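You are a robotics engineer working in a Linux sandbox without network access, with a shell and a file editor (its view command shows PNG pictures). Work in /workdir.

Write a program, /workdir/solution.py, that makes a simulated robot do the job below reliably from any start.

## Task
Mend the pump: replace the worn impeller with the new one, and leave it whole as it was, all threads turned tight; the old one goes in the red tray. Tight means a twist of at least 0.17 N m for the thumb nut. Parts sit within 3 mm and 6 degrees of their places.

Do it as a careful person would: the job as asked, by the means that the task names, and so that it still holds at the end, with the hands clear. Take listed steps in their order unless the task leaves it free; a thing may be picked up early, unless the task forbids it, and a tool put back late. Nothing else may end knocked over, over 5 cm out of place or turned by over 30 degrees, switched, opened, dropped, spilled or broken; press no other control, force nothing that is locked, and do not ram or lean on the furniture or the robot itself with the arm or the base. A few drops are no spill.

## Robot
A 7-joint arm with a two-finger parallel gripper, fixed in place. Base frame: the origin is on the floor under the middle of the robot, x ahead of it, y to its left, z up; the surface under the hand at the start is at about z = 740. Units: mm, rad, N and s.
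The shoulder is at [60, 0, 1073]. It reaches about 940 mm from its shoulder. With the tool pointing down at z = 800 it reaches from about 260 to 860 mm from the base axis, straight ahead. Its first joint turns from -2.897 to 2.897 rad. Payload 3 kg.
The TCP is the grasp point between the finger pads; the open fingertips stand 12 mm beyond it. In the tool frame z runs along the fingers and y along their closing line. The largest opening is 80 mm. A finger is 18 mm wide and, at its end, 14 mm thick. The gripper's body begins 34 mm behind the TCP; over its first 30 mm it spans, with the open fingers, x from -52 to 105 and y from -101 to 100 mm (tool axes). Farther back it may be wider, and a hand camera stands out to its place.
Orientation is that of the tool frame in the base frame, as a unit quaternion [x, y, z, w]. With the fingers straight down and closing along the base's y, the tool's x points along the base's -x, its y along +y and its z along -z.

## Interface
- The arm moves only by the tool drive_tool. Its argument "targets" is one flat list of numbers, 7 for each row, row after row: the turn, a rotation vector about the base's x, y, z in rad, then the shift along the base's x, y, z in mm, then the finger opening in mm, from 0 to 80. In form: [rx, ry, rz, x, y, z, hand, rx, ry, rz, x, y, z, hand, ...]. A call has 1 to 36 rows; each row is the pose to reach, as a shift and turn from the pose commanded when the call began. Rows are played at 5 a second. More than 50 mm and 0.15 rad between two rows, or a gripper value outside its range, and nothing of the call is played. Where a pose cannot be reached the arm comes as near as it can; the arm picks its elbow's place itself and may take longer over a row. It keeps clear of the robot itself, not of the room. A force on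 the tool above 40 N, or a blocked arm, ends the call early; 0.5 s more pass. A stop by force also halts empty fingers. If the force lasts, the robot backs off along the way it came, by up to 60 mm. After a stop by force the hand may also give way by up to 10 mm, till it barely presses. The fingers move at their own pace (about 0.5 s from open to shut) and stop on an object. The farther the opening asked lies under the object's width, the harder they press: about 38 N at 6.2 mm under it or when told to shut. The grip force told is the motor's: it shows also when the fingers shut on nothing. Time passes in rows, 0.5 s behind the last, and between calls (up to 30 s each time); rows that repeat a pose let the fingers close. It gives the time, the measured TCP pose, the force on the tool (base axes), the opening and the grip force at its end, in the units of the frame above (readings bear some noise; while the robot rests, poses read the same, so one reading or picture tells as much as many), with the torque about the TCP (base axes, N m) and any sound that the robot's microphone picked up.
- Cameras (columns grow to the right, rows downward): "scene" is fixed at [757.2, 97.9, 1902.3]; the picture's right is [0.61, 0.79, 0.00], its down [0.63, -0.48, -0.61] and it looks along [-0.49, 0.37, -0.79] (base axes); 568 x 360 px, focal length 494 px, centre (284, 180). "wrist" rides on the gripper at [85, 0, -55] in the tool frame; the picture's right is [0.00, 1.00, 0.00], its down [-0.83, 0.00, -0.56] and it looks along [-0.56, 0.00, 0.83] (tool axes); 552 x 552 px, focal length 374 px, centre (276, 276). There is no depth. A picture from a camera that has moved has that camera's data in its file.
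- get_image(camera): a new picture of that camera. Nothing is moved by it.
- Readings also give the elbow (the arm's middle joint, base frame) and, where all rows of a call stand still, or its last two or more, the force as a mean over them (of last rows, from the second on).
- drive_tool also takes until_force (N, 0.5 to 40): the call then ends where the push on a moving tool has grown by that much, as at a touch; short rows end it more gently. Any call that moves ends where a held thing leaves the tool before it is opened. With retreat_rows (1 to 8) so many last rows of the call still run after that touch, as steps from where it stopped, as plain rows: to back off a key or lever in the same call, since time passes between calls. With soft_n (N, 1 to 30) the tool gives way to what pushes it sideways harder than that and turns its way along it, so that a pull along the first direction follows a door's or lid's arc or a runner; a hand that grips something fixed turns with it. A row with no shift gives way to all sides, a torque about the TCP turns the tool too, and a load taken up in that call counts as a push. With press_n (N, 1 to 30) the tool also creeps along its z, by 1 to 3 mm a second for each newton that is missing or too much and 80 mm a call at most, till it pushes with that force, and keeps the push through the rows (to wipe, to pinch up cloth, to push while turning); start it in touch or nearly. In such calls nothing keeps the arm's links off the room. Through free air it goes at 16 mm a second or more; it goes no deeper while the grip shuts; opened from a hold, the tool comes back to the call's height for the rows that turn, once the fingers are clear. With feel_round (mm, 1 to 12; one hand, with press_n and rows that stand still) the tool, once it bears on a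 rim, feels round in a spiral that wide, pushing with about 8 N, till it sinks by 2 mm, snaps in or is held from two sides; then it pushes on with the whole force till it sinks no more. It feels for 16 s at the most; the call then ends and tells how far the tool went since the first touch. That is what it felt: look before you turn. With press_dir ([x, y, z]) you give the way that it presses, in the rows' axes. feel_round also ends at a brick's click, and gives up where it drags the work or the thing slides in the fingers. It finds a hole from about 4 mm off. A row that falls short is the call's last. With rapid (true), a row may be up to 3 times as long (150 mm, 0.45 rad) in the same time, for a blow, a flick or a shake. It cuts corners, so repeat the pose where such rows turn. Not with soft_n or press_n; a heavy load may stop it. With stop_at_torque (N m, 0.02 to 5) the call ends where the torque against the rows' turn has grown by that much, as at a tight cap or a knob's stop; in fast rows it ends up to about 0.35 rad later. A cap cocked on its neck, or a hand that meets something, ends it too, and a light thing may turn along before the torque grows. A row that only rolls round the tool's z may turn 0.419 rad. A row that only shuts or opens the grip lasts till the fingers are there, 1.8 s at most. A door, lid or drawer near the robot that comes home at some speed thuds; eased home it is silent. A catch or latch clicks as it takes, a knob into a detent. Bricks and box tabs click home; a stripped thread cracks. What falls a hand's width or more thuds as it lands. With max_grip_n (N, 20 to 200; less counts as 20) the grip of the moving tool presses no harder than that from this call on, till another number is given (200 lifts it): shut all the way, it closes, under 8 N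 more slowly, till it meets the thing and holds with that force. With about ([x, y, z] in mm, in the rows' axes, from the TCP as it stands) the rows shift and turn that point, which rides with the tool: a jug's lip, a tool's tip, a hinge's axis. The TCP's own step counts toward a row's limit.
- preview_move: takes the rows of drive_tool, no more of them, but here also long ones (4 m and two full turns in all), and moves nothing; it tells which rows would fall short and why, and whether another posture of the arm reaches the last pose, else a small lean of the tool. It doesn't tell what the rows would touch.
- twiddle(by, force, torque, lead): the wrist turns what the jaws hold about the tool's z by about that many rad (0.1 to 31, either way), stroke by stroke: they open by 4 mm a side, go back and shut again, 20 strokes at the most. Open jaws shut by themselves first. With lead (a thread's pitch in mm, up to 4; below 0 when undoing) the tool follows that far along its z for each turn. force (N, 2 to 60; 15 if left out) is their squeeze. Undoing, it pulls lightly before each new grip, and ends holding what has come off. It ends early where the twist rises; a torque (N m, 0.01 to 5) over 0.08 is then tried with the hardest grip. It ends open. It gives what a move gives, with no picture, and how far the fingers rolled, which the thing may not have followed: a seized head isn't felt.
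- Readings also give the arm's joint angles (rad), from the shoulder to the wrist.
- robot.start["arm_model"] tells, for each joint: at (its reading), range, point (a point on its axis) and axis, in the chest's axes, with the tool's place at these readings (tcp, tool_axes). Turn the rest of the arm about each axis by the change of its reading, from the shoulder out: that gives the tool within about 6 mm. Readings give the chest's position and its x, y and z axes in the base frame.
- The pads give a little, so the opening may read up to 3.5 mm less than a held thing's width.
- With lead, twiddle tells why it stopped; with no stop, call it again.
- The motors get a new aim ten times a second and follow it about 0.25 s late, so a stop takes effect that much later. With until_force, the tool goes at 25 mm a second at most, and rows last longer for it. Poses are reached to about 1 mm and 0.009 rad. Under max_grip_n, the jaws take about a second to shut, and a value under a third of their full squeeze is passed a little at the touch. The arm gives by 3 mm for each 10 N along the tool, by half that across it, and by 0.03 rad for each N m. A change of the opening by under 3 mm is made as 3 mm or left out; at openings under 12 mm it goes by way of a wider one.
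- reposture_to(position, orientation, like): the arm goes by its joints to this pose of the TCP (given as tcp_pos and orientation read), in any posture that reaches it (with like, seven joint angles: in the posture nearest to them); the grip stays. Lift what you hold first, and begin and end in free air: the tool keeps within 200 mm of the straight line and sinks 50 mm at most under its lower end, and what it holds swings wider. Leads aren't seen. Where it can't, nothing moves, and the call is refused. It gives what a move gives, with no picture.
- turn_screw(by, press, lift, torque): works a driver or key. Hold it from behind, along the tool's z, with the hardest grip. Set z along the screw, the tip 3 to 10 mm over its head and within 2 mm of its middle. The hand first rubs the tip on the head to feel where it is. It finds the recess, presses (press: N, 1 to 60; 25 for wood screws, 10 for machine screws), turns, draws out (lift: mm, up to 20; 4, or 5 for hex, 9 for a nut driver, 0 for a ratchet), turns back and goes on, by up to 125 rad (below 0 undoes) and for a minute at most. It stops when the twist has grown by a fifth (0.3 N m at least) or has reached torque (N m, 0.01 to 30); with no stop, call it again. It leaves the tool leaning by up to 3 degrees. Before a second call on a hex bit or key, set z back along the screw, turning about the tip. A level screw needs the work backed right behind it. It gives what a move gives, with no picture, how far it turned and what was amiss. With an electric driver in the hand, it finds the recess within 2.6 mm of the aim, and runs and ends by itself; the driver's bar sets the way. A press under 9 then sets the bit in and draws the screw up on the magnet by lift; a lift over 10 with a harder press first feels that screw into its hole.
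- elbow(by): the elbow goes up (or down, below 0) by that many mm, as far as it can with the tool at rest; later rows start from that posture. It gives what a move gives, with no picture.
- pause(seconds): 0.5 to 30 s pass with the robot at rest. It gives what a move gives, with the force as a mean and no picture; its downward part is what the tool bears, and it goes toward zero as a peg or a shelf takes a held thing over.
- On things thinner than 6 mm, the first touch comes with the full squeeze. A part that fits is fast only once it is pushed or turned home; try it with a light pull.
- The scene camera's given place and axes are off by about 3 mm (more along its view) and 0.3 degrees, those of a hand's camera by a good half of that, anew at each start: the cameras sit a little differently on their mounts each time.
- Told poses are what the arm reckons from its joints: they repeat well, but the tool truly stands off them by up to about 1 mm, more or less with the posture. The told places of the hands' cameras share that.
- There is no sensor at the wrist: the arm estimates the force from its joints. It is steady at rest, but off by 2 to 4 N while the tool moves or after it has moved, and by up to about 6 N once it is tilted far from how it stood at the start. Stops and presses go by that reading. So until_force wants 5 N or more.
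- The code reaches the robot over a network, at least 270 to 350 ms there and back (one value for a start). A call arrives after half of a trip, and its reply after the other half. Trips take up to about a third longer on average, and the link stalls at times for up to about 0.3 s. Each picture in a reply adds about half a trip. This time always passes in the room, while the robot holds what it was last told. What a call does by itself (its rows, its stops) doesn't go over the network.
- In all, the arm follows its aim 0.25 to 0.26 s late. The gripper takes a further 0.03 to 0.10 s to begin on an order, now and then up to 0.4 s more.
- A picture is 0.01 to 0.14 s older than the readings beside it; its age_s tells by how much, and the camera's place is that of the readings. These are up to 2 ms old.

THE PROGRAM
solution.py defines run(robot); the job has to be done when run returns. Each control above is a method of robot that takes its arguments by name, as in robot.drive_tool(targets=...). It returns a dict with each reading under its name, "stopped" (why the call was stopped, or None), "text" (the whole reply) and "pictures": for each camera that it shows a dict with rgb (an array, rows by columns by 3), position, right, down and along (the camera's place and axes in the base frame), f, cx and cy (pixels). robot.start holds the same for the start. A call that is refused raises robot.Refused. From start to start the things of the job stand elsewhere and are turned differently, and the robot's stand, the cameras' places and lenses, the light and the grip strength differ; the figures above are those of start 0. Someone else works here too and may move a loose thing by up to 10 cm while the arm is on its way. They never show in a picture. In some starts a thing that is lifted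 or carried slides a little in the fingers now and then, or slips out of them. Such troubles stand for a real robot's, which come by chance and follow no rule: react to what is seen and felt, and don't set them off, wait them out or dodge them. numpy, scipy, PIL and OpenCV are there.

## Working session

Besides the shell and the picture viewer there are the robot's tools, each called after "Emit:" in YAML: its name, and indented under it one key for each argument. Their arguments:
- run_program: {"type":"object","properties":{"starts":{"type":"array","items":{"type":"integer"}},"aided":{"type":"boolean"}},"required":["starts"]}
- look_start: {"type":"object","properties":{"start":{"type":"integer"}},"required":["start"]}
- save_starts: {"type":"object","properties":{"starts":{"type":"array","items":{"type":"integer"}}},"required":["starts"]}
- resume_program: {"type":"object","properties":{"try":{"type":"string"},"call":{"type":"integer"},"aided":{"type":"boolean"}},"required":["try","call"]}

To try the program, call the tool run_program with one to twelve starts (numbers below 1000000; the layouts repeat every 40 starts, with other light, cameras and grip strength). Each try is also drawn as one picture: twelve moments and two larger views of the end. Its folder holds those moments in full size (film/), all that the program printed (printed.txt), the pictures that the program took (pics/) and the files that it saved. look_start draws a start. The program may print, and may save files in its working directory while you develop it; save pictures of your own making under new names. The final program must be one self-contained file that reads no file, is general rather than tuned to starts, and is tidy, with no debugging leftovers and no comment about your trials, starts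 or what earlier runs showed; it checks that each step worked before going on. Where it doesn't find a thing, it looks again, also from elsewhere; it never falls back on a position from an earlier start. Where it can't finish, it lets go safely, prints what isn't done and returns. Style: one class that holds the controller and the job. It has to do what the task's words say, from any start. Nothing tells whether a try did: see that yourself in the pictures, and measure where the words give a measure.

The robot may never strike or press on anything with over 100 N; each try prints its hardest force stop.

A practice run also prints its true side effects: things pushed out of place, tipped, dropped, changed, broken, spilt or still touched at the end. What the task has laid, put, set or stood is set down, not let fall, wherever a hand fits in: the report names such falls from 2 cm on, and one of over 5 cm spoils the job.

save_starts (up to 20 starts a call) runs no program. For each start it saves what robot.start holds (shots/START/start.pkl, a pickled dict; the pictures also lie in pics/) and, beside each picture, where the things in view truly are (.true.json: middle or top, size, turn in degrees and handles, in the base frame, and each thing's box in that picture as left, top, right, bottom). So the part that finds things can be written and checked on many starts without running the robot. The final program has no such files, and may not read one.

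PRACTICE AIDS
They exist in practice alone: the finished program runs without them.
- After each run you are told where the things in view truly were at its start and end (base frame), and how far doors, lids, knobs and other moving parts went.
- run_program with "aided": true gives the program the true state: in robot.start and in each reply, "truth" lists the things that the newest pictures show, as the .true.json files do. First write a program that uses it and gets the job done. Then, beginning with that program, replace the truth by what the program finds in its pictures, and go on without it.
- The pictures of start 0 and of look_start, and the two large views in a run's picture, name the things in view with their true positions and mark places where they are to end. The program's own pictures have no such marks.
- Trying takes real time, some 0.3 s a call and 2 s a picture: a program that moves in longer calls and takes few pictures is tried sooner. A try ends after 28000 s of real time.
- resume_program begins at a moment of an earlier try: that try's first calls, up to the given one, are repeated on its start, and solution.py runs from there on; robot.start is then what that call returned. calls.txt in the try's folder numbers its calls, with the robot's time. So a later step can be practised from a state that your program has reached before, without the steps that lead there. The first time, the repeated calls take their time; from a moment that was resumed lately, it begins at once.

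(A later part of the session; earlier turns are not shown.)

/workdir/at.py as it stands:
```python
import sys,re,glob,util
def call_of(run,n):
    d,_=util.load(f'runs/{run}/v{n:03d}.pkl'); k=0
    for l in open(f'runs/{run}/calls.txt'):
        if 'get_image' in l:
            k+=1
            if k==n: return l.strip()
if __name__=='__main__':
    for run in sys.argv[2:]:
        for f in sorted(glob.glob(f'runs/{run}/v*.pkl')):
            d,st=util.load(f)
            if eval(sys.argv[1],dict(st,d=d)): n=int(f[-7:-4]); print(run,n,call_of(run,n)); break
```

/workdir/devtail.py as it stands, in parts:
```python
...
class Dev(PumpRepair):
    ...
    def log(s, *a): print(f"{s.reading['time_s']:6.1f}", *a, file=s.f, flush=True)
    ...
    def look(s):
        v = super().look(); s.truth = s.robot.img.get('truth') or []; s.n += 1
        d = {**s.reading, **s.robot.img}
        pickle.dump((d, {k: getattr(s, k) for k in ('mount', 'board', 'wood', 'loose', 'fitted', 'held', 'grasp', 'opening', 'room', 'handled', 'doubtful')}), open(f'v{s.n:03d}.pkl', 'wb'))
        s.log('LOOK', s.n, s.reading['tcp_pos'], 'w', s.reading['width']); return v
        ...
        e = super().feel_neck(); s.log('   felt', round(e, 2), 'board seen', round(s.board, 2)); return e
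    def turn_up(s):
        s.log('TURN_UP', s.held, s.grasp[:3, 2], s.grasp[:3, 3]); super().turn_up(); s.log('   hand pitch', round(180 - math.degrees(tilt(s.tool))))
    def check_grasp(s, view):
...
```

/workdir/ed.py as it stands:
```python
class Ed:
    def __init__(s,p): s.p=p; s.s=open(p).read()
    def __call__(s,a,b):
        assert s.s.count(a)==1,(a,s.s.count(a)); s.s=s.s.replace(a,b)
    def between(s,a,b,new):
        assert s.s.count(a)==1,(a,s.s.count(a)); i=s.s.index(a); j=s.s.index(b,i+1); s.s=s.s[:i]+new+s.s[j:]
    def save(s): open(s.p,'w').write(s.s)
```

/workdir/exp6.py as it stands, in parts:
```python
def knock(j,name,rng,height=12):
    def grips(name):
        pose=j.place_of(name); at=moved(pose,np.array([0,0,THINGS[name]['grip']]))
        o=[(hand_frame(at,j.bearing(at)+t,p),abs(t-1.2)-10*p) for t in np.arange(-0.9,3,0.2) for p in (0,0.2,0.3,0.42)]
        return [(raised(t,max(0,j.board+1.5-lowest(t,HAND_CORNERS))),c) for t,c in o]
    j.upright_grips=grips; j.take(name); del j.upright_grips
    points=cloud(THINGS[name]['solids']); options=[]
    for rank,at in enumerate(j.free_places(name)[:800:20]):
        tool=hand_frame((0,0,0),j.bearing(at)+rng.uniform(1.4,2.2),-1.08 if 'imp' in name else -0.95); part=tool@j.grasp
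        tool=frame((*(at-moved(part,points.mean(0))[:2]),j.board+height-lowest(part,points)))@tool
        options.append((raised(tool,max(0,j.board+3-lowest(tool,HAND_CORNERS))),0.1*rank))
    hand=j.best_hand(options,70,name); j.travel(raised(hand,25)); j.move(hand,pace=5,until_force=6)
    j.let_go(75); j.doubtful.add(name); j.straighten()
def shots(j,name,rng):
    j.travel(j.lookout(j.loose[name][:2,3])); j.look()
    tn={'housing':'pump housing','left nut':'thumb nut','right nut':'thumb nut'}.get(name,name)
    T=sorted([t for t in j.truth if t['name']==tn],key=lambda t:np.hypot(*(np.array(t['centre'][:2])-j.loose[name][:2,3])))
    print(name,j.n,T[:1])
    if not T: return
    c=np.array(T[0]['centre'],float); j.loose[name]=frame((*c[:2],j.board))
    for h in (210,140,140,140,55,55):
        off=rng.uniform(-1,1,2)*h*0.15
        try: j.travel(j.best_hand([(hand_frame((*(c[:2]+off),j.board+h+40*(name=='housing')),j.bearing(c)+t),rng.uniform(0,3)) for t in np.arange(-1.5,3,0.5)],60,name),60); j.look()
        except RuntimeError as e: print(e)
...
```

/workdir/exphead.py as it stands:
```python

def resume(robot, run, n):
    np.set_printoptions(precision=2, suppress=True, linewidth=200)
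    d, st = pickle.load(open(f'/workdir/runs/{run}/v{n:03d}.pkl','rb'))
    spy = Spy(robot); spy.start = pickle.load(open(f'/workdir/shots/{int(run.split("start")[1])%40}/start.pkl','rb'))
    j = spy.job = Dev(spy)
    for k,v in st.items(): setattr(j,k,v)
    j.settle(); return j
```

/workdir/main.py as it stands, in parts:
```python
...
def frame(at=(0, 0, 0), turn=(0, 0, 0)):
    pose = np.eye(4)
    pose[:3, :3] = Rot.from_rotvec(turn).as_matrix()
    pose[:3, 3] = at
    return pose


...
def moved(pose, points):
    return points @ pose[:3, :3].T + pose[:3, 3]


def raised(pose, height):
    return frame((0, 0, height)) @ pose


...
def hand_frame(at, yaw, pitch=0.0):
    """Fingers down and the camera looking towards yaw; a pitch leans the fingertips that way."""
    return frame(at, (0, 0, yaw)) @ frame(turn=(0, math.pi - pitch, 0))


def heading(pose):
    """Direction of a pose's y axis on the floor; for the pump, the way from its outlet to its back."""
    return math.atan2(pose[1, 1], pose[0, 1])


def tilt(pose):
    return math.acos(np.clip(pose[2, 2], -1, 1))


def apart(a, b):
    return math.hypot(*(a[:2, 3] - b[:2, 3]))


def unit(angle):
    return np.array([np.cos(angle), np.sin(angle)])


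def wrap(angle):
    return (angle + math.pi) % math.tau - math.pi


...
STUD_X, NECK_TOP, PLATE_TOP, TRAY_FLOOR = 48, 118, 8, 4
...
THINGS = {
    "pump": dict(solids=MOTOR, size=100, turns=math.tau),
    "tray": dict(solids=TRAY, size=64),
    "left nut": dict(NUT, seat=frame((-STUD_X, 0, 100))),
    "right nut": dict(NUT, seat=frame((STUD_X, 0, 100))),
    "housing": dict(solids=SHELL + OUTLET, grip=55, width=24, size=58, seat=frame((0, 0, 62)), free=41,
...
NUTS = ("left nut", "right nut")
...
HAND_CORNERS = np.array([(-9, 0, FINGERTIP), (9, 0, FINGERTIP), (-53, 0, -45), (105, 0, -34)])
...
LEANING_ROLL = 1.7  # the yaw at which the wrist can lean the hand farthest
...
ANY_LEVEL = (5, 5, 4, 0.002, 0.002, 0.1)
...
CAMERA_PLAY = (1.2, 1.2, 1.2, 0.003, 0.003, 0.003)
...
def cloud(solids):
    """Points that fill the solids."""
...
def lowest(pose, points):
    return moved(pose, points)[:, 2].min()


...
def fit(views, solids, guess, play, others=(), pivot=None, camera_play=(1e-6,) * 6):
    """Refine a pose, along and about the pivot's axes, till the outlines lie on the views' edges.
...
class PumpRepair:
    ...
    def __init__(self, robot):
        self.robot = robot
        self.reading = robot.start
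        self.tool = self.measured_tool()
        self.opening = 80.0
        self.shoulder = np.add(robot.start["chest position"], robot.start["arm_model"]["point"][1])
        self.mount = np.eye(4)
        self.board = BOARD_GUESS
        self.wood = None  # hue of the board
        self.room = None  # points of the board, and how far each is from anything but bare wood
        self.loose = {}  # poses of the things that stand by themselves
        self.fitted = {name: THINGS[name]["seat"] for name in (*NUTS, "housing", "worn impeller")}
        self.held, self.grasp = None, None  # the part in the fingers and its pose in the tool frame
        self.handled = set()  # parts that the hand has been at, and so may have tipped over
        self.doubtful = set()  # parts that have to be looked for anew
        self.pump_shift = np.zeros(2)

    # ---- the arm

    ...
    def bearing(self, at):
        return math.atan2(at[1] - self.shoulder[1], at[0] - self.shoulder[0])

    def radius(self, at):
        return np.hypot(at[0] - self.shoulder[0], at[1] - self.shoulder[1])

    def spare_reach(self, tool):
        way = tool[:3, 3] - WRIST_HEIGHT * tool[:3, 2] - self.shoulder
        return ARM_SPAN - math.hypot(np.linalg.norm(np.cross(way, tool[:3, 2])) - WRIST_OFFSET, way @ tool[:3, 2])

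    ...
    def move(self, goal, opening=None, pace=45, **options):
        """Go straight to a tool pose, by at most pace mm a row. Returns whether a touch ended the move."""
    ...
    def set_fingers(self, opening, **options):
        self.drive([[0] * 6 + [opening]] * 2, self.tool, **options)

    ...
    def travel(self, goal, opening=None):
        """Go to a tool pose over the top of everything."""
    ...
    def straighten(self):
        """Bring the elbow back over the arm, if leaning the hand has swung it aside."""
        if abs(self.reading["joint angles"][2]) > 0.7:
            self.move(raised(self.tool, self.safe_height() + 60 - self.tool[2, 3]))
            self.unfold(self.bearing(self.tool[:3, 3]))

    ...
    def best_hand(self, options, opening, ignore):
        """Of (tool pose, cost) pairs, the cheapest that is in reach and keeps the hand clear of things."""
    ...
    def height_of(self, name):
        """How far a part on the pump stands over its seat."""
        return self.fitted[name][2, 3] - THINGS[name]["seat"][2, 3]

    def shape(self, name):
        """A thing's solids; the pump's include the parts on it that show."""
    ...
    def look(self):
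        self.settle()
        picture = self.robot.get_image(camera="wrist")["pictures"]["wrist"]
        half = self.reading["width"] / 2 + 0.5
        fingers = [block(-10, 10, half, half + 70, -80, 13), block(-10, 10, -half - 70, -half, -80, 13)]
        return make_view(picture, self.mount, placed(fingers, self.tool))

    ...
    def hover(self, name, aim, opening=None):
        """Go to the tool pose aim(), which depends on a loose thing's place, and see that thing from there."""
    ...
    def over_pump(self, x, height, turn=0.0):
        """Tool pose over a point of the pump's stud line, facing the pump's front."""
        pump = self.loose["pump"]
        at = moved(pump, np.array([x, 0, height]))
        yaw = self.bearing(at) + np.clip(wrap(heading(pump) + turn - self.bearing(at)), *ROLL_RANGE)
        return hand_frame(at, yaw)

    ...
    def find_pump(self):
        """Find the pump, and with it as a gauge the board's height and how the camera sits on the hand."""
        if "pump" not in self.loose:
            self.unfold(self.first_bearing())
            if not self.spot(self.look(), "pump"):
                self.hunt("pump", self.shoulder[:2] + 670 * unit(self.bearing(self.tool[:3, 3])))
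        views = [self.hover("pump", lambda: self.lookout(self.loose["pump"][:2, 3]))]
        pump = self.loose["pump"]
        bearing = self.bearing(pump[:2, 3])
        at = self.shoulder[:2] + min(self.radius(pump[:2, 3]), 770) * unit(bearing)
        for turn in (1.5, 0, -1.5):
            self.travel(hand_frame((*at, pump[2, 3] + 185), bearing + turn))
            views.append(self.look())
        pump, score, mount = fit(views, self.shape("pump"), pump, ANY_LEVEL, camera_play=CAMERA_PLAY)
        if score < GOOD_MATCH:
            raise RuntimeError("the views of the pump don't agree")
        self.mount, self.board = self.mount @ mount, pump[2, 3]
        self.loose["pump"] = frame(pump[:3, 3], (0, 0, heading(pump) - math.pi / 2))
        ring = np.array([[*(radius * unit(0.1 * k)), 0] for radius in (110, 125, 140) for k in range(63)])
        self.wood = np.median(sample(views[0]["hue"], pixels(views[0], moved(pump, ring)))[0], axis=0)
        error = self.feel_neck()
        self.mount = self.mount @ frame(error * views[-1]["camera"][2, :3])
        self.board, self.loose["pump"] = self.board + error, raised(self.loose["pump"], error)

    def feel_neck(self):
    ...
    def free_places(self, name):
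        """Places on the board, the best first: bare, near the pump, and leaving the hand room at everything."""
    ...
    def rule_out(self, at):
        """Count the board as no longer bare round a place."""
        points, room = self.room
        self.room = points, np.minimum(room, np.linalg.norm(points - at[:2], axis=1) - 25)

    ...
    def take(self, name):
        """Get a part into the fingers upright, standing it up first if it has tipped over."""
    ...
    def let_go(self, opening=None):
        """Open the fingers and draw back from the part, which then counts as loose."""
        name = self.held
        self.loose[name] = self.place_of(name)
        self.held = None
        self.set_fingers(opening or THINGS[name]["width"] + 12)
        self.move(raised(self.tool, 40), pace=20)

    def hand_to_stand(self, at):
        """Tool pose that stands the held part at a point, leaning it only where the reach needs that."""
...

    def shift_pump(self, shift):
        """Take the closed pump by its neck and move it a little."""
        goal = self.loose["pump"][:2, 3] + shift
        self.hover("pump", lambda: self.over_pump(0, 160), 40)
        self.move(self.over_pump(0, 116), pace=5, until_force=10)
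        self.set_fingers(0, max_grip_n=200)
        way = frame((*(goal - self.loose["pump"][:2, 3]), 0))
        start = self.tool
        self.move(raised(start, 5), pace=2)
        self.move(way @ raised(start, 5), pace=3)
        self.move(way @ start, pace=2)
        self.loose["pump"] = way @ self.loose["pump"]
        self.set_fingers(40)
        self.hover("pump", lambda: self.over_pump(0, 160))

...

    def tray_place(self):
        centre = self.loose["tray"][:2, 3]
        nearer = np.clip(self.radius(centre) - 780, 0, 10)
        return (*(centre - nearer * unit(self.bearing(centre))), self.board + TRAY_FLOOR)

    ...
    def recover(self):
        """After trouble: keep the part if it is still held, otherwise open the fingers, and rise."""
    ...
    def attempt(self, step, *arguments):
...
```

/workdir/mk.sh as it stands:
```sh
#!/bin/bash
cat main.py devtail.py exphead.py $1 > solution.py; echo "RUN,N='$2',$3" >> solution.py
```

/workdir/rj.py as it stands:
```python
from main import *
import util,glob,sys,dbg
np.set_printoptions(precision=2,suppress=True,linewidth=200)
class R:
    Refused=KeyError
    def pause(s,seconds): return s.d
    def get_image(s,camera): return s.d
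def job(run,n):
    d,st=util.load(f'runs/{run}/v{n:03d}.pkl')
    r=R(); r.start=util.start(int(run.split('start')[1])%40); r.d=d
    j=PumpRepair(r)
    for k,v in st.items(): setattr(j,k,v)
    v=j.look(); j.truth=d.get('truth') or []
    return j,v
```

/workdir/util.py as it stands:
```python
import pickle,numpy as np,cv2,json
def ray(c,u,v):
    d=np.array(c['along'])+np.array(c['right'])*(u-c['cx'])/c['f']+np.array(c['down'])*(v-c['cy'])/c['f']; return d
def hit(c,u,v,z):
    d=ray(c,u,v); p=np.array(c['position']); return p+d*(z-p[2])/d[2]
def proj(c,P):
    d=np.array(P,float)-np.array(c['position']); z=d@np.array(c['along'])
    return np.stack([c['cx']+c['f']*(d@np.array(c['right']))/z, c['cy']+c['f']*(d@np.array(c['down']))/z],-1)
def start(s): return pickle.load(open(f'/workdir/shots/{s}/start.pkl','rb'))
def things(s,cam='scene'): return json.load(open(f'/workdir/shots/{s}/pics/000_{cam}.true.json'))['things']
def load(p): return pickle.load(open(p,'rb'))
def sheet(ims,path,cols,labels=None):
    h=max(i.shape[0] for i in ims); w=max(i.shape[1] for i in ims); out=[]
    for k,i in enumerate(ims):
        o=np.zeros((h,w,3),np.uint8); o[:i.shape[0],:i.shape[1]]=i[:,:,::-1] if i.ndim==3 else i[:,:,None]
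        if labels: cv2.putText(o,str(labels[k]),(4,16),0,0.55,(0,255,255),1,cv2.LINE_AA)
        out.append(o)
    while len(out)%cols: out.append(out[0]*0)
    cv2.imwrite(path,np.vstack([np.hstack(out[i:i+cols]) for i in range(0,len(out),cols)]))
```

```bash
cd /workdir && python - <<'E'
from ed import Ed
r=Ed('main.py')
r('''        for turn in (1.5, 0, -1.5):
            self.travel(hand_frame((*at, pump[2, 3] + 185), bearing + turn))
            views.append(self.look())
        pump, score, mount = fit(views, self.shape("pump"), pump, ANY_LEVEL, camera_play=CAMERA_PLAY)
''','''        shifts = []
        for turn in (1.5, 0, -1.5):
            views.append(self.hover("pump", lambda: hand_frame((*at, pump[2, 3] + 185), bearing + turn)))
            shifts.append((self.loose["pump"] - pump)[:3, 3])
        guess = frame(np.mean(shifts, axis=0)) @ pump
        pump, score, mount = fit(views, self.shape("pump"), guess, ANY_LEVEL, camera_play=CAMERA_PLAY)
''')
r('''        self.board, self.loose["pump"] = self.board + error, raised(self.loose["pump"], error)
''','''        self.board += error
        self.pump_home = self.loose["pump"] = raised(self.loose["pump"], error)
''')
r('''        self.pump_shift = np.zeros(2)

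''','''        self.pump_home = None  # the pump's pose before the hand was at it

''')
r.between('    def shift_pump(self, shift):','    def tray_place(self):','''    def carry_pump(self, goal):
        """Take the closed pump by its neck and move it to a pose close by."""
        self.hover("pump", lambda: self.over_pump(0, 160), 40)
        if self.move(self.over_pump(0, 116), pace=5, until_force=10):
            raise RuntimeError("the fingers met something over the pump")
        self.set_fingers(0, max_grip_n=200)
        pump, start = self.loose["pump"], self.tool
        way = frame((*goal[:2, 3], 0), (0, 0, heading(goal) - heading(pump))) @ frame((*-pump[:2, 3], 0))
        self.move(raised(start, 5), pace=2)
        self.move(way @ raised(start, 5), pace=3)
        self.move(way @ start, pace=2)
        self.loose["pump"] = way @ pump
        self.set_fingers(40)
        self.hover("pump", lambda: self.over_pump(0, 160))

    def draw_pump_near(self):
        """Bring the far nut within reach of an upright hand, if it isn't and a nut holds the housing down."""
        if not any(name in self.fitted and self.height_of(name) < 3 for name in NUTS):
            return
        for _ in range(3):
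            pump = self.loose["pump"]
            spare = min(self.spare_reach(self.over_pump(x, 150)) for x in (-STUD_X, STUD_X))
            if spare > 8:
                return
            self.carry_pump(frame((*(spare - 17) * unit(self.bearing(pump[:2, 3])), 0)) @ pump)
        raise RuntimeError("the pump stays out of reach")

    def put_pump_back(self):
        """Return the pump to its place, if it was drawn near or has crept along with the nuts."""
        self.hover("pump", lambda: self.over_pump(0, 160))
        for _ in range(3):
            pump = self.loose["pump"]
            if apart(pump, self.pump_home) < 12 and abs(wrap(heading(pump) - heading(self.pump_home))) < 0.1:
                return
            self.carry_pump(self.pump_home)
        raise RuntimeError("the pump isn't back in its place")

''')
r.save()
E
grep -n "def between" -A8 ed.py; grep -n "def tray_place" main.py; sed -i "s/'handled', 'doubtful')}/'handled', 'doubtful', 'pump_home')}/" devtail.py; grep -A14 "STEP put_pump_back" runs/038_start218/log.txt | cut -c1-200;  grep -B2 -A8 "max_grip_n': 200" runs/038_start218/log.txt | head -14| cut -c1-200; grep -n " 799\.[0-9] s" runs/038_start224/calls.txt; cat > exp7.py <<'E'
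def run(robot):
    j = resume(robot, RUN, N)
    j.pump_home = pickle.load(open(f'/workdir/runs/{RUN}/v014.pkl','rb'))[1]['loose']['pump']
    j.opening=34
    j.attempt(j.put_pump_back); j.attempt(j.withdraw)
E
./mk.sh exp7.py 038_start224 72
```

```text
5:    def between(s,a,b,new):
6-        assert s.s.count(a)==1,(a,s.s.count(a)); i=s.s.index(a); j=s.s.index(b,i+1); s.s=s.s[:i]+new+s.s[j:]
7-    def save(s): open(s.p,'w').write(s.s)
1139:    def tray_place(self):
 921.2 STEP put_pump_back
 924.9 LOOK 79 [813.7, -46.7, 909.9] w 40.6
 924.9    match pump 0.75 [814.03 -47.38 749.54] tilt 0 err [1.03 0.62 0.54] -0.2 0
 928.2    drive {'until_force': 10} [813.4, -46.8, 865.0] aim [813.62 -46.84 865.54] F [-0.4, -0.6, 2.1] Tz -0.09 w 40.6 0.0 q7 -0.649  
 929.6    drive {'max_grip_n': 200} [813.6, -47.1, 865.2] aim [813.62 -46.84 865.54] F [0.6, -1.9, 2.1] Tz -0.1 w 23.3 44.2 q7 -0.649  
 939.8 LOOK 80 [837.4, -48.1, 909.0] w 40.3
 939.8    match pump 0.76 [834.07 -49.63 749.73] tilt 0 err [1.07 0.37 0.73] 0.4 0
 939.8 STEP withdraw
 939.8 RECOVER None
  57.9    match pump 0.79 [840.67 -49.14 750.29] tilt 0 err [ 0.67 -0.14  1.29] 0.1 0
  62.0    drive {'until_force': 10} [840.2, -50.1, 865.9] aim [840.43 -49.18 866.29] F [0.1, 1.2, 2.0] Tz 0.06 w 39.6 0.1 q7 -0.661  
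  63.5    drive {'max_grip_n': 200} [839.8, -49.4, 865.9] aim [840.43 -49.18 866.29] F [-1.6, 2.2, 2.0] Tz 0.08 w 23.3 43.8 q7 -0.661  
  73.3 LOOK 10 [815.7, -48.6, 910.0] w 40.3
  73.3    match pump 0.78 [816.85 -47.69 750.14] tilt 0 err [0.85 0.31 1.14] -0.0 0
  77.3 LOOK 11 [788.1, -8.4, 900.8] w 36.2
  77.3    match pump 0.75 [817.43 -47.67 750.5 ] tilt 0 err [1.43 0.33 1.5 ] -0.1 0
  77.3    match left nut 0.73 [789.03  -8.34 850.09] tilt 0 err [1.03 0.66 1.09] -0.1 0
  83.8 LOOK 12 [789.7, -9.0, 900.4] w 33.4
  83.8    match pump 0.77 [817.34 -47.52 750.27] tilt 0 err [1.34 0.48 1.27] -0.1 0
  83.8    match left nut 0.84 [788.7   -8.81 849.77] tilt 0 err [0.7  0.19 0.77] -0.1 0
--
 924.9    match pump 0.75 [814.03 -47.38 749.54] tilt 0 err [1.03 0.62 0.54] -0.2 0
 928.2    drive {'until_force': 10} [813.4, -46.8, 865.0] aim [813.62 -46.84 865.54] F [-0.4, -0.6, 2.1] Tz -0.09 w 40.6 0.0 q7 -0.649  
370:370 799.1 s drive_tool
```

Emit:
resume_program:
  try: "038_start224"
  call: 370
  aided: true

```text
start 224: the program ran to its end; ended at 827 s after 20 calls; force stops 0; side effects: none; picture: runs/039_start224/film.png
truly, at the start (base frame, mm): pump motor middle [92.0, 608.0, 806.0], turned 28.0 degrees; new impeller middle [258.0, 583.0, 761.0], turned -139.0 degrees; pump housing middle [97.0, 597.0, 839.0], turned 28.0 degrees; thumb nut middle [49.0, 585.0, 856.0], turned 28.0 degrees; thumb nut middle [134.0, 630.0, 856.0], turned 28.0 degrees; red tray top [393.0, 624.0, 753.0], turned -92.0 degrees
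truly, at the end (base frame, mm): pump motor middle [92.0, 608.0, 806.0], turned 27.0 degrees; pump seal middle [92.0, 608.0, 808.0], turned 27.0 degrees; pump housing middle [97.0, 597.0, 839.0], turned 27.0 degrees; thumb nut middle [49.0, 586.0, 856.0], turned 49.0 degrees; thumb nut middle [134.0, 630.0, 856.0], turned 40.0 degrees; worn impeller middle [396.0, 627.0, 765.0], turned 13.0 degrees; red tray top [393.0, 624.0, 753.0], turned -92.0 degrees; drain pump board middle [126.0, 695.0, 744.0], turned -2.0 degrees
```

```bash
cd /workdir && python at.py "'housing' in loose and held is None and 'worn impeller' in fitted" 038_start216 038_start217 038_start219 038_start225 038_start226 038_start221; python - <<'E'
s=open('exp6.py').read()
s=s[:s.index('def shots')]+'''def run(robot):
    j = resume(robot, RUN, N); rng=np.random.default_rng(N+int(RUN[9:])); j.pump_home=j.loose['pump']; j.opening=j.reading['width']
    for name,step in (('worn impeller',(j.discard_worn,)),('new impeller',(j.put_on,'new impeller')),('housing',(j.put_on,'housing')),('left nut',(j.start_nut,'left nut'))):
        j.log('KNOCK',name)
        try: knock(j,name,rng,1 if 'nut' in name else 5 if 'imp' in name else rng.choice([5,40]))
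        except RuntimeError as e: print('knock',name,e); j.recover()
        if not j.attempt(*step): print('FAILED',name); break
    j.attempt(j.withdraw)
'''
open('exp8.py','w').write(s)
E
```

```text
038_start216 24 129 308.7 s get_image
038_start217 24 130 305.5 s get_image
038_start219 26 141 312.2 s get_image
038_start225 24 129 296.9 s get_image
038_start226 24 126 295.2 s get_image
038_start221 24 136 328.0 s get_image
```

```bash
cd /workdir && ./mk.sh exp8.py 038_start216 24 && python -c "import solution"
```

```text
(no output)
```

Emit:
resume_program:
  try: "038_start216"
  call: 129
  aided: true

```text
start 216: the program ran to its end; ended at 978 s after 319 calls; force stops 0; side effects: none; picture: runs/040_start216/film.png
truly, at the start (base frame, mm): pump motor middle [38.0, 617.0, 806.0], turned 22.0 degrees; pump seal middle [38.0, 617.0, 808.0], turned 22.0 degrees; new impeller middle [247.0, 617.0, 761.0], turned -17.0 degrees; pump housing middle [42.0, 606.0, 839.0], turned 22.0 degrees; thumb nut middle [-7.0, 599.0, 856.0], turned 22.0 degrees; thumb nut middle [82.0, 635.0, 856.0], turned 22.0 degrees; red tray top [337.0, 594.0, 753.0], turned 14.0 degrees; drain pump board middle [93.0, 695.0, 744.0], turned 2.0 degrees
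truly, at the end (base frame, mm): pump motor middle [38.0, 616.0, 806.0], turned 23.0 degrees; pump seal middle [38.0, 616.0, 808.0], turned 23.0 degrees; pump housing middle [43.0, 604.0, 839.0], turned 23.0 degrees; thumb nut middle [-6.0, 597.0, 857.0], turned 132.0 degrees; thumb nut middle [181.0, 708.0, 756.0], turned 138.0 degrees; worn impeller middle [339.0, 596.0, 765.0], turned -175.0 degrees; red tray top [337.0, 594.0, 753.0], turned 14.0 degrees; drain pump board middle [93.0, 695.0, 744.0], turned 2.0 degrees
knock new impeller stopped in row 5: the arm was blocked (arm near the robot's body); the commanded pose is now the measured one
577 s: the new impeller caught on its way down
```

```bash
cd /workdir && ./mk.sh exp8.py 038_start225 24 && python -c "import solution"
```

```text
(no output)
```

Emit:
resume_program:
  try: "038_start225"
  call: 129
  aided: true

```text
start 225: the program ran to its end; ended at 797 s after 259 calls; force stops 0; side effects: dp housing is still touched; dp motor is still touched; picture: runs/041_start225/film.png
truly, at the start (base frame, mm): pump motor middle [667.0, 135.0, 806.0], turned -68.0 degrees; pump seal middle [667.0, 135.0, 808.0], turned -68.0 degrees; new impeller middle [625.0, -116.0, 761.0], turned 147.0 degrees; pump housing middle [656.0, 130.0, 839.0], turned -68.0 degrees; thumb nut middle [649.0, 179.0, 856.0], turned -68.0 degrees; thumb nut middle [685.0, 90.0, 856.0], turned -68.0 degrees; red tray top [655.0, -270.0, 753.0], turned -179.0 degrees; tray middle [655.0, -270.0, 760.0], turned -89.0 degrees; drain pump board middle [712.0, 1.0, 744.0], turned -89.0 degrees
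truly, at the end (base frame, mm): pump motor middle [669.0, 135.0, 806.0], turned -68.0 degrees; pump seal middle [669.0, 135.0, 808.0], turned -68.0 degrees; new impeller middle [670.0, 136.0, 829.0], turned 109.0 degrees; pump housing middle [786.0, -121.0, 793.0], turned -159.0 degrees; worn impeller middle [657.0, -271.0, 765.0], turned -83.0 degrees; red tray top [655.0, -270.0, 753.0], turned -179.0 degrees; drain pump board middle [712.0, 1.0, 744.0], turned -89.0 degrees; tray middle [655.0, -270.0, 760.0], turned -89.0 degrees; drain pump leaflet middle [1027.0, -20.0, 873.0], turned -90.0 degrees
701 s: stopped in row 11: the arm was blocked (forearm on something outside); the commanded pose is now the measured one
710 s: stopped in row 11: the arm was blocked (forearm on something outside); the commanded pose is now the measured one
718 s: stopped in row 11: the arm was blocked (forearm on something outside); the commanded pose is now the measured one
725 s: stopped in row 7: the arm was blocked (forearm on something outside); the commanded pose is now the measured one
733 s: stopped in row 11: the arm was blocked (forearm on something outside); the commanded pose is now the measured one
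741 s: stopped in row 11: the arm was blocked (forearm on something outside); the commanded pose is now the measured one
FAILED housing
750 s: stopped in row 11: the arm was blocked (forearm on something outside); the commanded pose is now the measured one
760 s: stopped in row 11: the arm was blocked (forearm on something outside); the commanded pose is now the measured one
769 s: stopped in row 11: the arm was blocked (forearm on something outside); the commanded pose is now the measured one
778 s: stopped in row 8: the arm was blocked; the commanded pose is now the measured one
787 s: stopped in row 11: the arm was blocked (forearm on something outside); the commanded pose is now the measured one
797 s: stopped in row 11: the arm was blocked (forearm on something outside); the commanded pose is now the measured one
```

```bash
cd /workdir; for r in 040_start216 041_start225; do echo == $r; cut -c1-210 runs/$r/log.txt | grep -E "KNOCK|STEP|TURN_UP|pitch|RECOVER|blocked|SHORT|search|SOUND|until_force': 12" | head -64; done
```

```text
== 040_start216
 310.3 KNOCK worn impeller
 345.0 STEP discard_worn
 354.0    search worn impeller None
 361.6    search worn impeller None
 370.0    search worn impeller [0.59] [-225.12  716.2   767.37] tilt 119 err [ 3.88 10.2  34.37] 92.5 119
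 377.4    search worn impeller [0.59] [-225.    716.34  767.32] tilt 119 err [ 4.   10.34 34.32] 88.9 119
 390.1 TURN_UP worn impeller [-0.86 -0.    0.52] [18.81  0.   -3.4 ]
 413.3    hand pitch 0
 419.4    search worn impeller None
 427.6    search worn impeller None
 436.4    search worn impeller None
 449.8    search worn impeller [0.62] [-65.28 759.92 766.88] tilt 112 err [-9.28 -3.08 32.88] 92.2 110
 473.6 TURN_UP worn impeller [ 1.   -0.    0.04] [-21.98   0.     7.09]
 487.3    hand pitch 60
 495.4    search worn impeller [0.55] [-23.44 768.86 750.83] tilt 0 err [ 1.56 -1.14  1.83] 121.0 0
 534.6 KNOCK new impeller
 561.9    drive {} [-106.6, 634.6, 912.6] aim [-258.92  642.64  911.9 ] F [-1.2, 2.9, -1.4] Tz -0.13 w 13.1 32.7 q7 -0.131 stopped in row 5: the arm was blocked (arm near th 
 561.9 RECOVER new impeller
 563.2 STEP put_on new impeller
 576.0    drive {'until_force': 12} [39.1, 613.4, 863.0] aim [ 39.55 613.55 842.13] F [-2.5, 2.5, 0.1] Tz 0.14 w 13.0 32.5 q7 -0.138 stopped in row 5: the force on the tool changed by 
 577.3 RECOVER new impeller
 587.3    drive {'until_force': 12} [39.0, 615.6, 846.2] aim [ 39.46 613.68 842.02] F [-3.3, 2.5, 7.3] Tz -0.1 w 13.1 32.3 q7 -0.126  
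 591.9 KNOCK housing
 626.0 STEP put_on housing
 634.1    search housing [0.56] [-172.84  608.    776.78] tilt 90 err [29.49 28.56 41.78] -91.9 90
 668.5 TURN_UP housing [ 0.99 -0.   -0.15] [-50.41  -0.    15.72]
 690.7    hand pitch 60
 699.3    search housing [0.71] [-181.95  570.68  748.52] tilt 0 err [ 0.66  0.23 -0.48] -0.3 0
 731.3    drive {'until_force': 12} [38.8, 616.4, 866.7] aim [ 38.45 616.36 862.44] F [-1.5, -2.7, 8.8] Tz 0.09 w 23.4 32.7 q7 0.152  
 735.9 KNOCK left nut
 773.1 STEP start_nut left nut
 780.6    search left nut None
 789.4    search left nut None
 799.1    search left nut None
 812.6    search left nut [0.63] [-124.26  700.    761.49] tilt 89 err [ 8.74  1.   14.49] -90.1 90
 831.1 TURN_UP left nut [ 1.    0.   -0.01] [-9.    0.    8.07]
 853.5    hand pitch 52
 861.4    search left nut [0.81] [-119.77  687.07  749.78] tilt 0 err [1.23 0.07 0.78] -127.0 0
 969.1 STEP withdraw
 969.1 RECOVER None
== 041_start225
 298.4 KNOCK worn impeller
 329.8 STEP discard_worn
 337.4    search worn impeller None
 344.0    search worn impeller [0.49] [547.48 232.52 766.81] tilt 120 err [ 4.48 -9.48 33.81] 89.3 119
 353.0    search worn impeller [0.43] [547.68 232.66 766.81] tilt 117 err [ 4.68 -9.34 33.81] 87.6 119
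 366.9 TURN_UP worn impeller [0.95 0.   0.32] [-20.82   0.     0.9 ]
 388.7    hand pitch 60
 396.4    search worn impeller [0.51] [646.07 304.2  764.58] tilt 115 err [-8.93 -4.8  15.58] -119.1 0
 409.0    search worn impeller [0.62] [654.64 308.76 748.01] tilt 0 err [-0.36 -0.24 -0.99] -171.0 0
 453.2 KNOCK new impeller
 490.8 STEP put_on new impeller
 493.3    search new impeller [0.49] [707.61 353.5  765.92] tilt 120 err [ 6.61 -8.5  32.92] -41.5 119
 502.1    search new impeller [0.33] [708.17 353.13 765.92] tilt 121 err [ 7.17 -8.87 32.92] -38.8 119
 508.4    search new impeller [0.38] [708.63 353.14 765.95] tilt 118 err [ 7.63 -8.86 32.95] -40.0 119
 517.7 TURN_UP new impeller [ 0.94 -0.    0.34] [-20.7    0.     0.56]
 539.1    hand pitch 60
 546.7    search new impeller [0.62] [561.77 350.9  747.67] tilt 0 err [ 0.77 -0.1  -1.33] 1.5 0
 573.5    drive {'until_force': 12} [667.9, 134.2, 843.5] aim [667.2  133.79 840.21] F [-2.1, -2.5, 5.7] Tz 0.03 w 13.0 36.7 q7 -1.082  
 577.7 KNOCK housing
 613.5 STEP put_on housing
 616.0    search housing None
 636.4    search housing None
 649.1    search housing [0.6] [878.2  -65.89 777.07] tilt 90 err [  6.71 -39.36  49.07] 90.2 90
 683.5 TURN_UP housing [ 0.99  0.   -0.15] [-50.4    0.    15.78]
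 701.2    drive {'until_force': 5} [788.8, -133.3, 817.0] aim [ 785.73 -131.21  802.33] F [-1.4, -2.0, -0.5] Tz -0.21 w 22.8 37.3 q7 -0.967 stopped in row 11: the arm was blocked (forearm on 
 701.2 RECOVER housing
 704.2 TURN_UP housing [ 0.99  0.   -0.15] [-50.4    0.    15.78]
 709.5    drive {'until_force': 5} [786.8, -139.8, 827.4] aim [ 785.73 -131.21  802.33] F [-1.5, -0.5, -0.8] Tz -0.24 w 22.8 36.9 q7 -0.976 stopped in row 11: the arm was blocked (forearm on 
 709.5 RECOVER housing
 712.4 TURN_UP housing [ 0.99  0.   -0.15] [-50.4    0.    15.78]
 718.1    drive {'until_force': 5} [789.2, -133.2, 817.5] aim [ 785.73 -131.21  802.33] F [-2.2, -0.7, 0.5] Tz 0.04 w 22.8 36.6 q7 -0.97 stopped in row 11: the arm was blocked (forearm on 
 718.1 RECOVER housing
 721.3 TURN_UP housing [ 0.99  0.   -0.15] [-50.4    0.    15.78]
 725.0    drive {'until_force': 5} [786.6, -130.9, 819.9] aim [ 785.73 -131.21  802.33] F [-0.6, -2.7, 0.6] Tz -0.15 w 22.8 37.7 q7 -0.984 stopped in row 7: the arm was blocked (forearm on  
 725.0 RECOVER housing
 728.1 TURN_UP housing [ 0.99  0.   -0.15] [-50.4    0.    15.78]
 732.8    drive {'until_force': 5} [789.8, -133.3, 818.4] aim [ 785.73 -131.21  802.33] F [-1.0, -2.4, -0.3] Tz -0.15 w 22.8 37.1 q7 -0.965 stopped in row 11: the arm was blocked (forearm on 
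 732.8 RECOVER housing
 735.8 TURN_UP housing [ 0.99  0.   -0.15] [-50.4    0.    15.78]
 741.2    drive {'until_force': 5} [785.8, -139.9, 825.0] aim [ 785.73 -131.21  802.33] F [-1.3, -1.1, -2.1] Tz -0.18 w 22.8 37.1 q7 -0.97 stopped in row 11: the arm was blocked (forearm on 
 741.2 STEP withdraw
 741.2 RECOVER housing
 744.0 TURN_UP housing [ 0.99  0.   -0.15] [-50.4    0.    15.78]
 749.7    drive {'until_force': 5} [789.8, -132.7, 817.3] aim [ 785.73 -131.21  802.33] F [-2.1, 0.8, -1.3] Tz -0.08 w 22.8 36.9 q7 -0.965 stopped in row 11: the arm was blocked (forearm on 
 749.7 RECOVER housing
 752.9 RECOVER housing
 755.1 TURN_UP housing [ 0.99  0.   -0.15] [-50.4    0.    15.78]
 759.7    drive {'until_force': 5} [789.2, -133.5, 818.2] aim [ 785.73 -131.21  802.33] F [-1.7, -2.0, -0.3] Tz -0.21 w 22.8 36.6 q7 -0.963 stopped in row 11: the arm was blocked (forearm on 
 759.7 RECOVER housing
 762.8 RECOVER housing
 764.1 TURN_UP housing [ 0.99  0.   -0.15] [-50.4    0.    15.78]
 768.6    drive {'until_force': 5} [790.3, -133.5, 817.8] aim [ 785.73 -131.21  802.33] F [-0.1, -0.7, -0.3] Tz -0.4 w 22.8 36.1 q7 -0.969 stopped in row 11: the arm was blocked (forearm on 
 768.6 RECOVER housing
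 771.7 RECOVER housing
 774.0 TURN_UP housing [ 0.99  0.   -0.15] [-50.4    0.    15.78]
 777.9    drive {'until_force': 5} [785.4, -131.0, 817.5] aim [ 785.73 -131.21  802.33] F [-1.1, -1.6, 0.0] Tz -0.13 w 22.8 36.4 q7 -0.981 stopped in row 8: the arm was blocked; the command 
 777.9 RECOVER housing
 781.0 RECOVER housing
 782.3 TURN_UP housing [ 0.99  0.   -0.15] [-50.4    0.    15.78]
 786.9    drive {'until_force': 5} [789.7, -133.3, 818.5] aim [ 785.73 -131.21  802.33] F [-2.5, -1.3, -1.2] Tz -0.14 w 22.8 37.1 q7 -0.977 stopped in row 11: the arm was blocked (forearm on 
 786.9 RECOVER housing
 790.0 RECOVER housing
 792.2 TURN_UP housing [ 0.99  0.   -0.15] [-50.4    0.    15.78]
 797.0    drive {'until_force': 5} [790.2, -132.9, 815.6] aim [ 785.73 -131.21  802.33] F [-0.4, -0.4, -0.9] Tz -0.32 w 22.8 36.5 q7 -0.963 stopped in row 11: the arm was blocked (forearm on 
```

View /workdir/runs/041_start225/film.png

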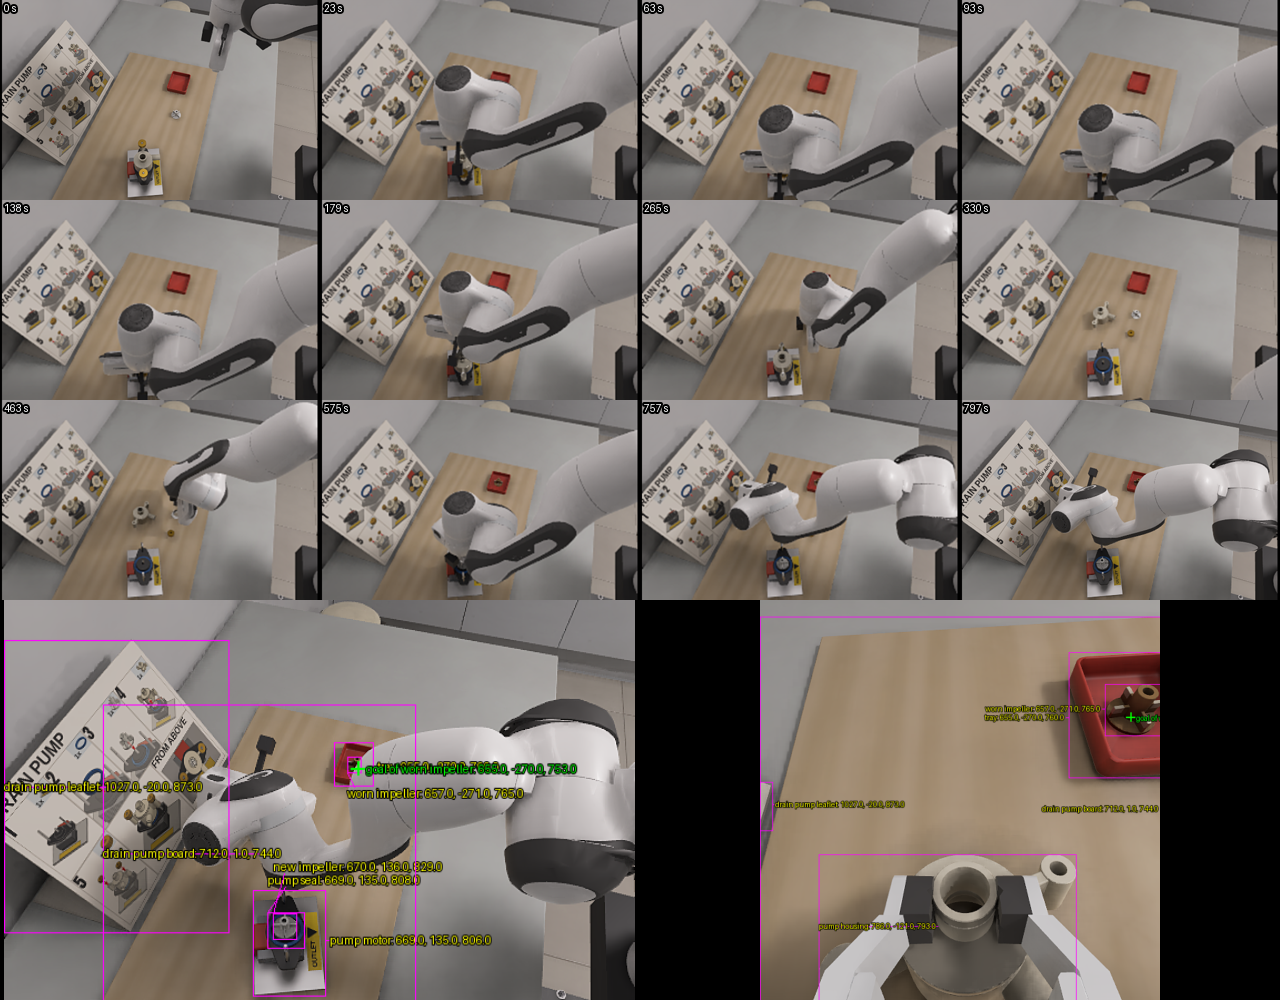

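```bash
cd /workdir && python - <<'E'
from ed import Ed
r=Ed('main.py')
r.between('    def turn_up(self):','    def take(self, name):','''    def hand_to_turn_up(self, lean):
        """Tool pose that rests the held part on the board, as near to upright as a lean of that size allows."""
        name, pump = self.held, self.bearing(self.loose["pump"][:2, 3])
        points, options = cloud(THINGS[name]["solids"]), []
        over_top = self.grasp[0, 2] > -0.1
        places = [at for at in self.free_places(name) if not FOREARM_SWEEP[0] < pump - self.bearing(at) < FOREARM_SWEEP[1]]
        for rank, at in enumerate(places[:600:15]):
            yaw = self.bearing(at) + (LEANING_ROLL if over_top else LEANING_ROLL - math.pi)
            for pitch in np.linspace(-lean, 0, 16) if over_top else [0]:
                tool = hand_frame((0, 0, 0), yaw, pitch)
                part = tool @ self.grasp
                tool = frame((*(at - moved(part, points.mean(0))[:2]), self.board - lowest(part, points))) @ tool
                if lowest(tool, HAND_CORNERS) > self.board + 1:
                    options.append((tool, 10 * tilt(part) + 0.1 * rank))
        return self.best_hand(options, min(80, 2 * THINGS[name]["size"] + 22), name)

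    def touch_down(self, hand, over):
        """Lower the held part from that far over a tool pose till it rests. A place where this fails isn't used again."""
        try:
            self.travel(raised(hand, over))
            if not self.move(raised(hand, -8), pace=2, until_force=5) or self.tool[2, 3] > hand[2, 3] + 8:
                raise RuntimeError(f"the {self.held} didn't touch down at the height of its place")
        except RuntimeError:
            self.rule_out((hand @ self.grasp)[:3, 3])
            raise

    def turn_up(self, lean):
        name = self.held
        self.touch_down(self.hand_to_turn_up(lean), 25)
        self.let_go(min(80, 2 * THINGS[name]["size"] + 22))
        self.doubtful.add(name)
        self.straighten()

''')
r('''                return
            self.turn_up()
''','''                return
            self.turn_up(FULL_LEAN)
''')
r('''        if self.held:
            self.turn_up()
''','''        if self.held:
            self.turn_up(0)
''')
r('''        hand = self.hand_to_stand(at)
        self.travel(raised(hand, 14))
        if not self.move(raised(hand, -6), pace=2, until_force=5) or self.tool[2, 3] > hand[2, 3] + 8:
            self.rule_out(at)
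            raise RuntimeError(f"the {name} didn't touch down at the height of its place")
        self.let_go()
''','''        self.touch_down(self.hand_to_stand(at), 14)
        self.let_go()
''')
r('''LEANING_ROLL = 1.7  # the yaw at which the wrist can lean the hand farthest
''','''LEANING_ROLL, FULL_LEAN = 1.7, 1.05  # the yaw at which the wrist can lean the hand farthest, and how far
FOREARM_SWEEP = (-0.12, 0.6)  # bearings, counted from the leaning hand's, at which the forearm hangs low
''')
r.save()
E
sed -i 's/def turn_up(s):/def turn_up(s, lean):/; s/super().turn_up();/super().turn_up(lean);/' devtail.py
sed -i 's/for rank,at in enumerate(j.free_places(name)\[:800:20\]):/for rank,at in enumerate([a for a in j.free_places(name) if not -0.12<j.bearing(j.loose["pump"][:2,3])-j.bearing(a)<0.6][:600:15]):/' exp8.py
cat > t4.py <<'E'
from rj import *
import time
for r in sorted(glob.glob('runs/038_*')):
    for f in sorted(glob.glob(r+'/v*.pkl')):
        d,st=util.load(f)
        if 'housing' in st['loose'] and st['held'] is None and 'worn impeller' in st['fitted']: break
    j,v=job(r[5:],int(f[-7:-4])); out=[]
    for name,g in (('left nut',frame((-9,0,8),(0,math.pi/2,0))),('housing',frame((-50,0,15),(0,1.72,0)))):
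        p=j.loose.pop(name); j.held,j.grasp=name,g; t=time.time()
        h=j.hand_to_turn_up(FULL_LEAN); at=h[:2,3]; P,R=j.room
        out.append((name[:4],'b %.2f rel %.2f r %.0f lean %.0f room %.0f t %.1f'%(j.bearing(at),j.bearing(at)-j.bearing(j.loose['pump'][:2,3]),j.radius(at),180-math.degrees(tilt(h)),R[np.linalg.norm(P-at,axis=1).argmin()],time.time()-t)))
        j.loose[name]=p; j.held=None
    print(r[9:],out)
E
python t4.py
```

```text
start216 [('left', 'b 1.88 rel 0.27 r 776 lean 52 room 129 t 0.1'), ('hous', 'b 1.98 rel 0.38 r 644 lean 60 room 105 t 0.1')]
start217 [('left', 'b 1.46 rel 0.44 r 655 lean 52 room 28 t 0.2'), ('hous', 'b 1.31 rel 0.28 r 717 lean 60 room 86 t 0.1')]
start218 [('left', 'b 0.40 rel 0.46 r 649 lean 52 room 60 t 0.1'), ('hous', 'b 0.25 rel 0.31 r 656 lean 60 room 99 t 0.1')]
start219 [('left', 'b 0.36 rel 0.27 r 650 lean 52 room 66 t 0.1'), ('hous', 'b 0.46 rel 0.36 r 660 lean 60 room 45 t 0.1')]
start220 [('left', 'b 2.05 rel 0.45 r 719 lean 52 room 63 t 0.1'), ('hous', 'b 1.96 rel 0.36 r 654 lean 60 room 117 t 0.1')]
start221 [('left', 'b 1.83 rel 0.28 r 595 lean 52 room 78 t 0.1'), ('hous', 'b 1.77 rel 0.22 r 725 lean 60 room 83 t 0.1')]
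start222 [('left', 'b 1.87 rel 0.45 r 677 lean 52 room 57 t 0.1'), ('hous', 'b 1.76 rel 0.34 r 705 lean 60 room 114 t 0.2')]
start223 [('left', 'b 2.06 rel 0.47 r 677 lean 52 room 33 t 0.1'), ('hous', 'b 1.92 rel 0.32 r 675 lean 60 room 96 t 0.1')]
start224 [('left', 'b 1.79 rel 0.27 r 779 lean 52 room 144 t 0.1'), ('hous', 'b 1.90 rel 0.38 r 633 lean 60 room 96 t 0.1')]
start225 [('left', 'b 0.50 rel 0.28 r 627 lean 52 room 81 t 0.1'), ('hous', 'b 0.42 rel 0.20 r 742 lean 60 room 79 t 0.1')]
start226 [('left', 'b 1.81 rel 0.31 r 761 lean 52 room 98 t 0.1'), ('hous', 'b 1.80 rel 0.30 r 658 lean 60 room 130 t 0.1')]
start227 [('left', 'b 0.26 rel -0.61 r 692 lean 52 room 78 t 0.1'), ('hous', 'b 1.21 rel 0.34 r 660 lean 60 room 78 t 0.1')]
```

```bash
cd /workdir && python - <<'E'
from ed import Ed
r=Ed('main.py')
r('''                    options.append((tool, 10 * tilt(part) + 0.1 * rank))
''','''                    options.append((tool, 10 * tilt(part) + 0.1 * rank + 30 * max(0, self.bearing(at) - NEAR_MAST)))
''')
r('''MAST = np.array([-165.0, 170.0])
''','''MAST, NEAR_MAST = np.array([-165.0, 170.0]), 1.9  # its place, and the bearing from which the elbow comes near it
''')
r.save()
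E
python at.py "'housing' in loose and held is None and 'worn impeller' in fitted" 038_start220 038_start223; ./mk.sh exp8.py 038_start219 26 && python -c "import solution"
```

```text
038_start220 24 129 300.6 s get_image
038_start223 24 128 300.1 s get_image
```

Emit:
resume_program:
  try: "038_start219"
  call: 141
  aided: true

```text
start 219: the program ran to its end; ended at 6145 s after 1065 calls; force stops 0; side effects: none; picture: runs/042_start219/film.png
truly, at the start (base frame, mm): pump motor middle [725.0, 63.0, 806.0], turned -85.0 degrees; pump seal middle [725.0, 63.0, 808.0], turned -85.0 degrees; new impeller middle [642.0, -104.0, 761.0], turned -119.0 degrees; pump housing middle [713.0, 62.0, 839.0], turned -85.0 degrees; thumb nut middle [720.0, 111.0, 856.0], turned -85.0 degrees; thumb nut middle [729.0, 15.0, 856.0], turned -85.0 degrees; red tray top [719.0, -333.0, 753.0], turned 177.0 degrees
truly, at the end (base frame, mm): pump motor middle [724.0, 63.0, 806.0], turned -85.0 degrees; pump seal middle [724.0, 63.0, 808.0], turned -85.0 degrees; new impeller middle [724.0, 64.0, 829.0], turned -81.0 degrees; pump housing middle [800.0, 366.0, 771.0], turned 155.0 degrees; thumb nut middle [680.0, 226.0, 756.0], turned -78.0 degrees; thumb nut middle [761.0, 226.0, 756.0], turned -116.0 degrees; worn impeller middle [721.0, -334.0, 765.0], turned 132.0 degrees; red tray top [719.0, -333.0, 753.0], turned 177.0 degrees; drain pump board middle [792.0, -67.0, 744.0], turned -93.0 degrees
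414 s: the worn impeller didn't touch down at the height of its place
knock new impeller stopped in row 4: the held thing left the tool; the commanded pose is now the measured one
1684 s: stopped in row 4: the arm was blocked; the commanded pose is now the measured one
2866 s: stopped in row 4: the arm was blocked (forearm on something outside); the commanded pose is now the measured one
3950 s: stopped in row 4: the arm was blocked; the commanded pose is now the measured one
5021 s: stopped in row 4: the arm was blocked; the commanded pose is now the measured one
6110 s: stopped in row 4: the arm was blocked (forearm on something outside); the commanded pose is now the measured one
6114 s: stopped in row 2: the arm was blocked (forearm on something outside); the commanded pose is now the measured one
FAILED housing
6117 s: stopped in row 2: the arm was blocked (forearm on something outside); the commanded pose is now the measured one
6121 s: stopped in row 2: the arm was blocked; the commanded pose is now the measured one
6125 s: stopped in row 2: the arm was blocked; the commanded pose is now the measured one
6128 s: stopped in row 1: the arm was blocked; the commanded pose is now the measured one
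6132 s: stopped in row 1: the arm was blocked; the commanded pose is now the measured one
```

```bash
cd /workdir && ./mk.sh exp8.py 038_start221 24 && python -c "import solution"
```

```text
(no output)
```

Emit:
resume_program:
  try: "038_start221"
  call: 136
  aided: true

```text
start 221: the program ran to its end; ended at 5726 s after 1253 calls; force stops 0; side effects: none; picture: runs/043_start221/film.png
truly, at the start (base frame, mm): pump motor middle [75.0, 631.0, 806.0], turned 34.0 degrees; pump seal middle [75.0, 631.0, 808.0], turned 34.0 degrees; new impeller middle [416.0, 591.0, 761.0], turned 141.0 degrees; pump housing middle [81.0, 621.0, 839.0], turned 34.0 degrees; thumb nut middle [35.0, 604.0, 856.0], turned 34.0 degrees; thumb nut middle [114.0, 658.0, 856.0], turned 34.0 degrees; red tray top [255.0, 600.0, 753.0], turned -109.0 degrees
truly, at the end (base frame, mm): pump motor middle [75.0, 631.0, 806.0], turned 35.0 degrees; pump seal middle [75.0, 631.0, 808.0], turned 35.0 degrees; new impeller middle [75.0, 631.0, 829.0], turned -146.0 degrees; pump housing middle [-268.0, 811.0, 761.0], turned 65.0 degrees; thumb nut middle [-88.0, 586.0, 756.0], turned -68.0 degrees; thumb nut middle [201.0, 740.0, 756.0], turned 27.0 degrees; worn impeller middle [256.0, 602.0, 765.0], turned -131.0 degrees; red tray top [255.0, 600.0, 753.0], turned -109.0 degrees; tray middle [255.0, 600.0, 760.0], turned -19.0 degrees; drain pump board middle [193.0, 709.0, 744.0], turned 1.0 degrees
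knock housing stopped in row 22: the held thing left the tool; the commanded pose is now the measured one
1429 s: the housing is nowhere to be seen
2269 s: the housing is nowhere to be seen
3122 s: the housing is nowhere to be seen
4002 s: the housing is nowhere to be seen
4874 s: the housing is nowhere to be seen
5712 s: the housing is nowhere to be seen
FAILED housing
```

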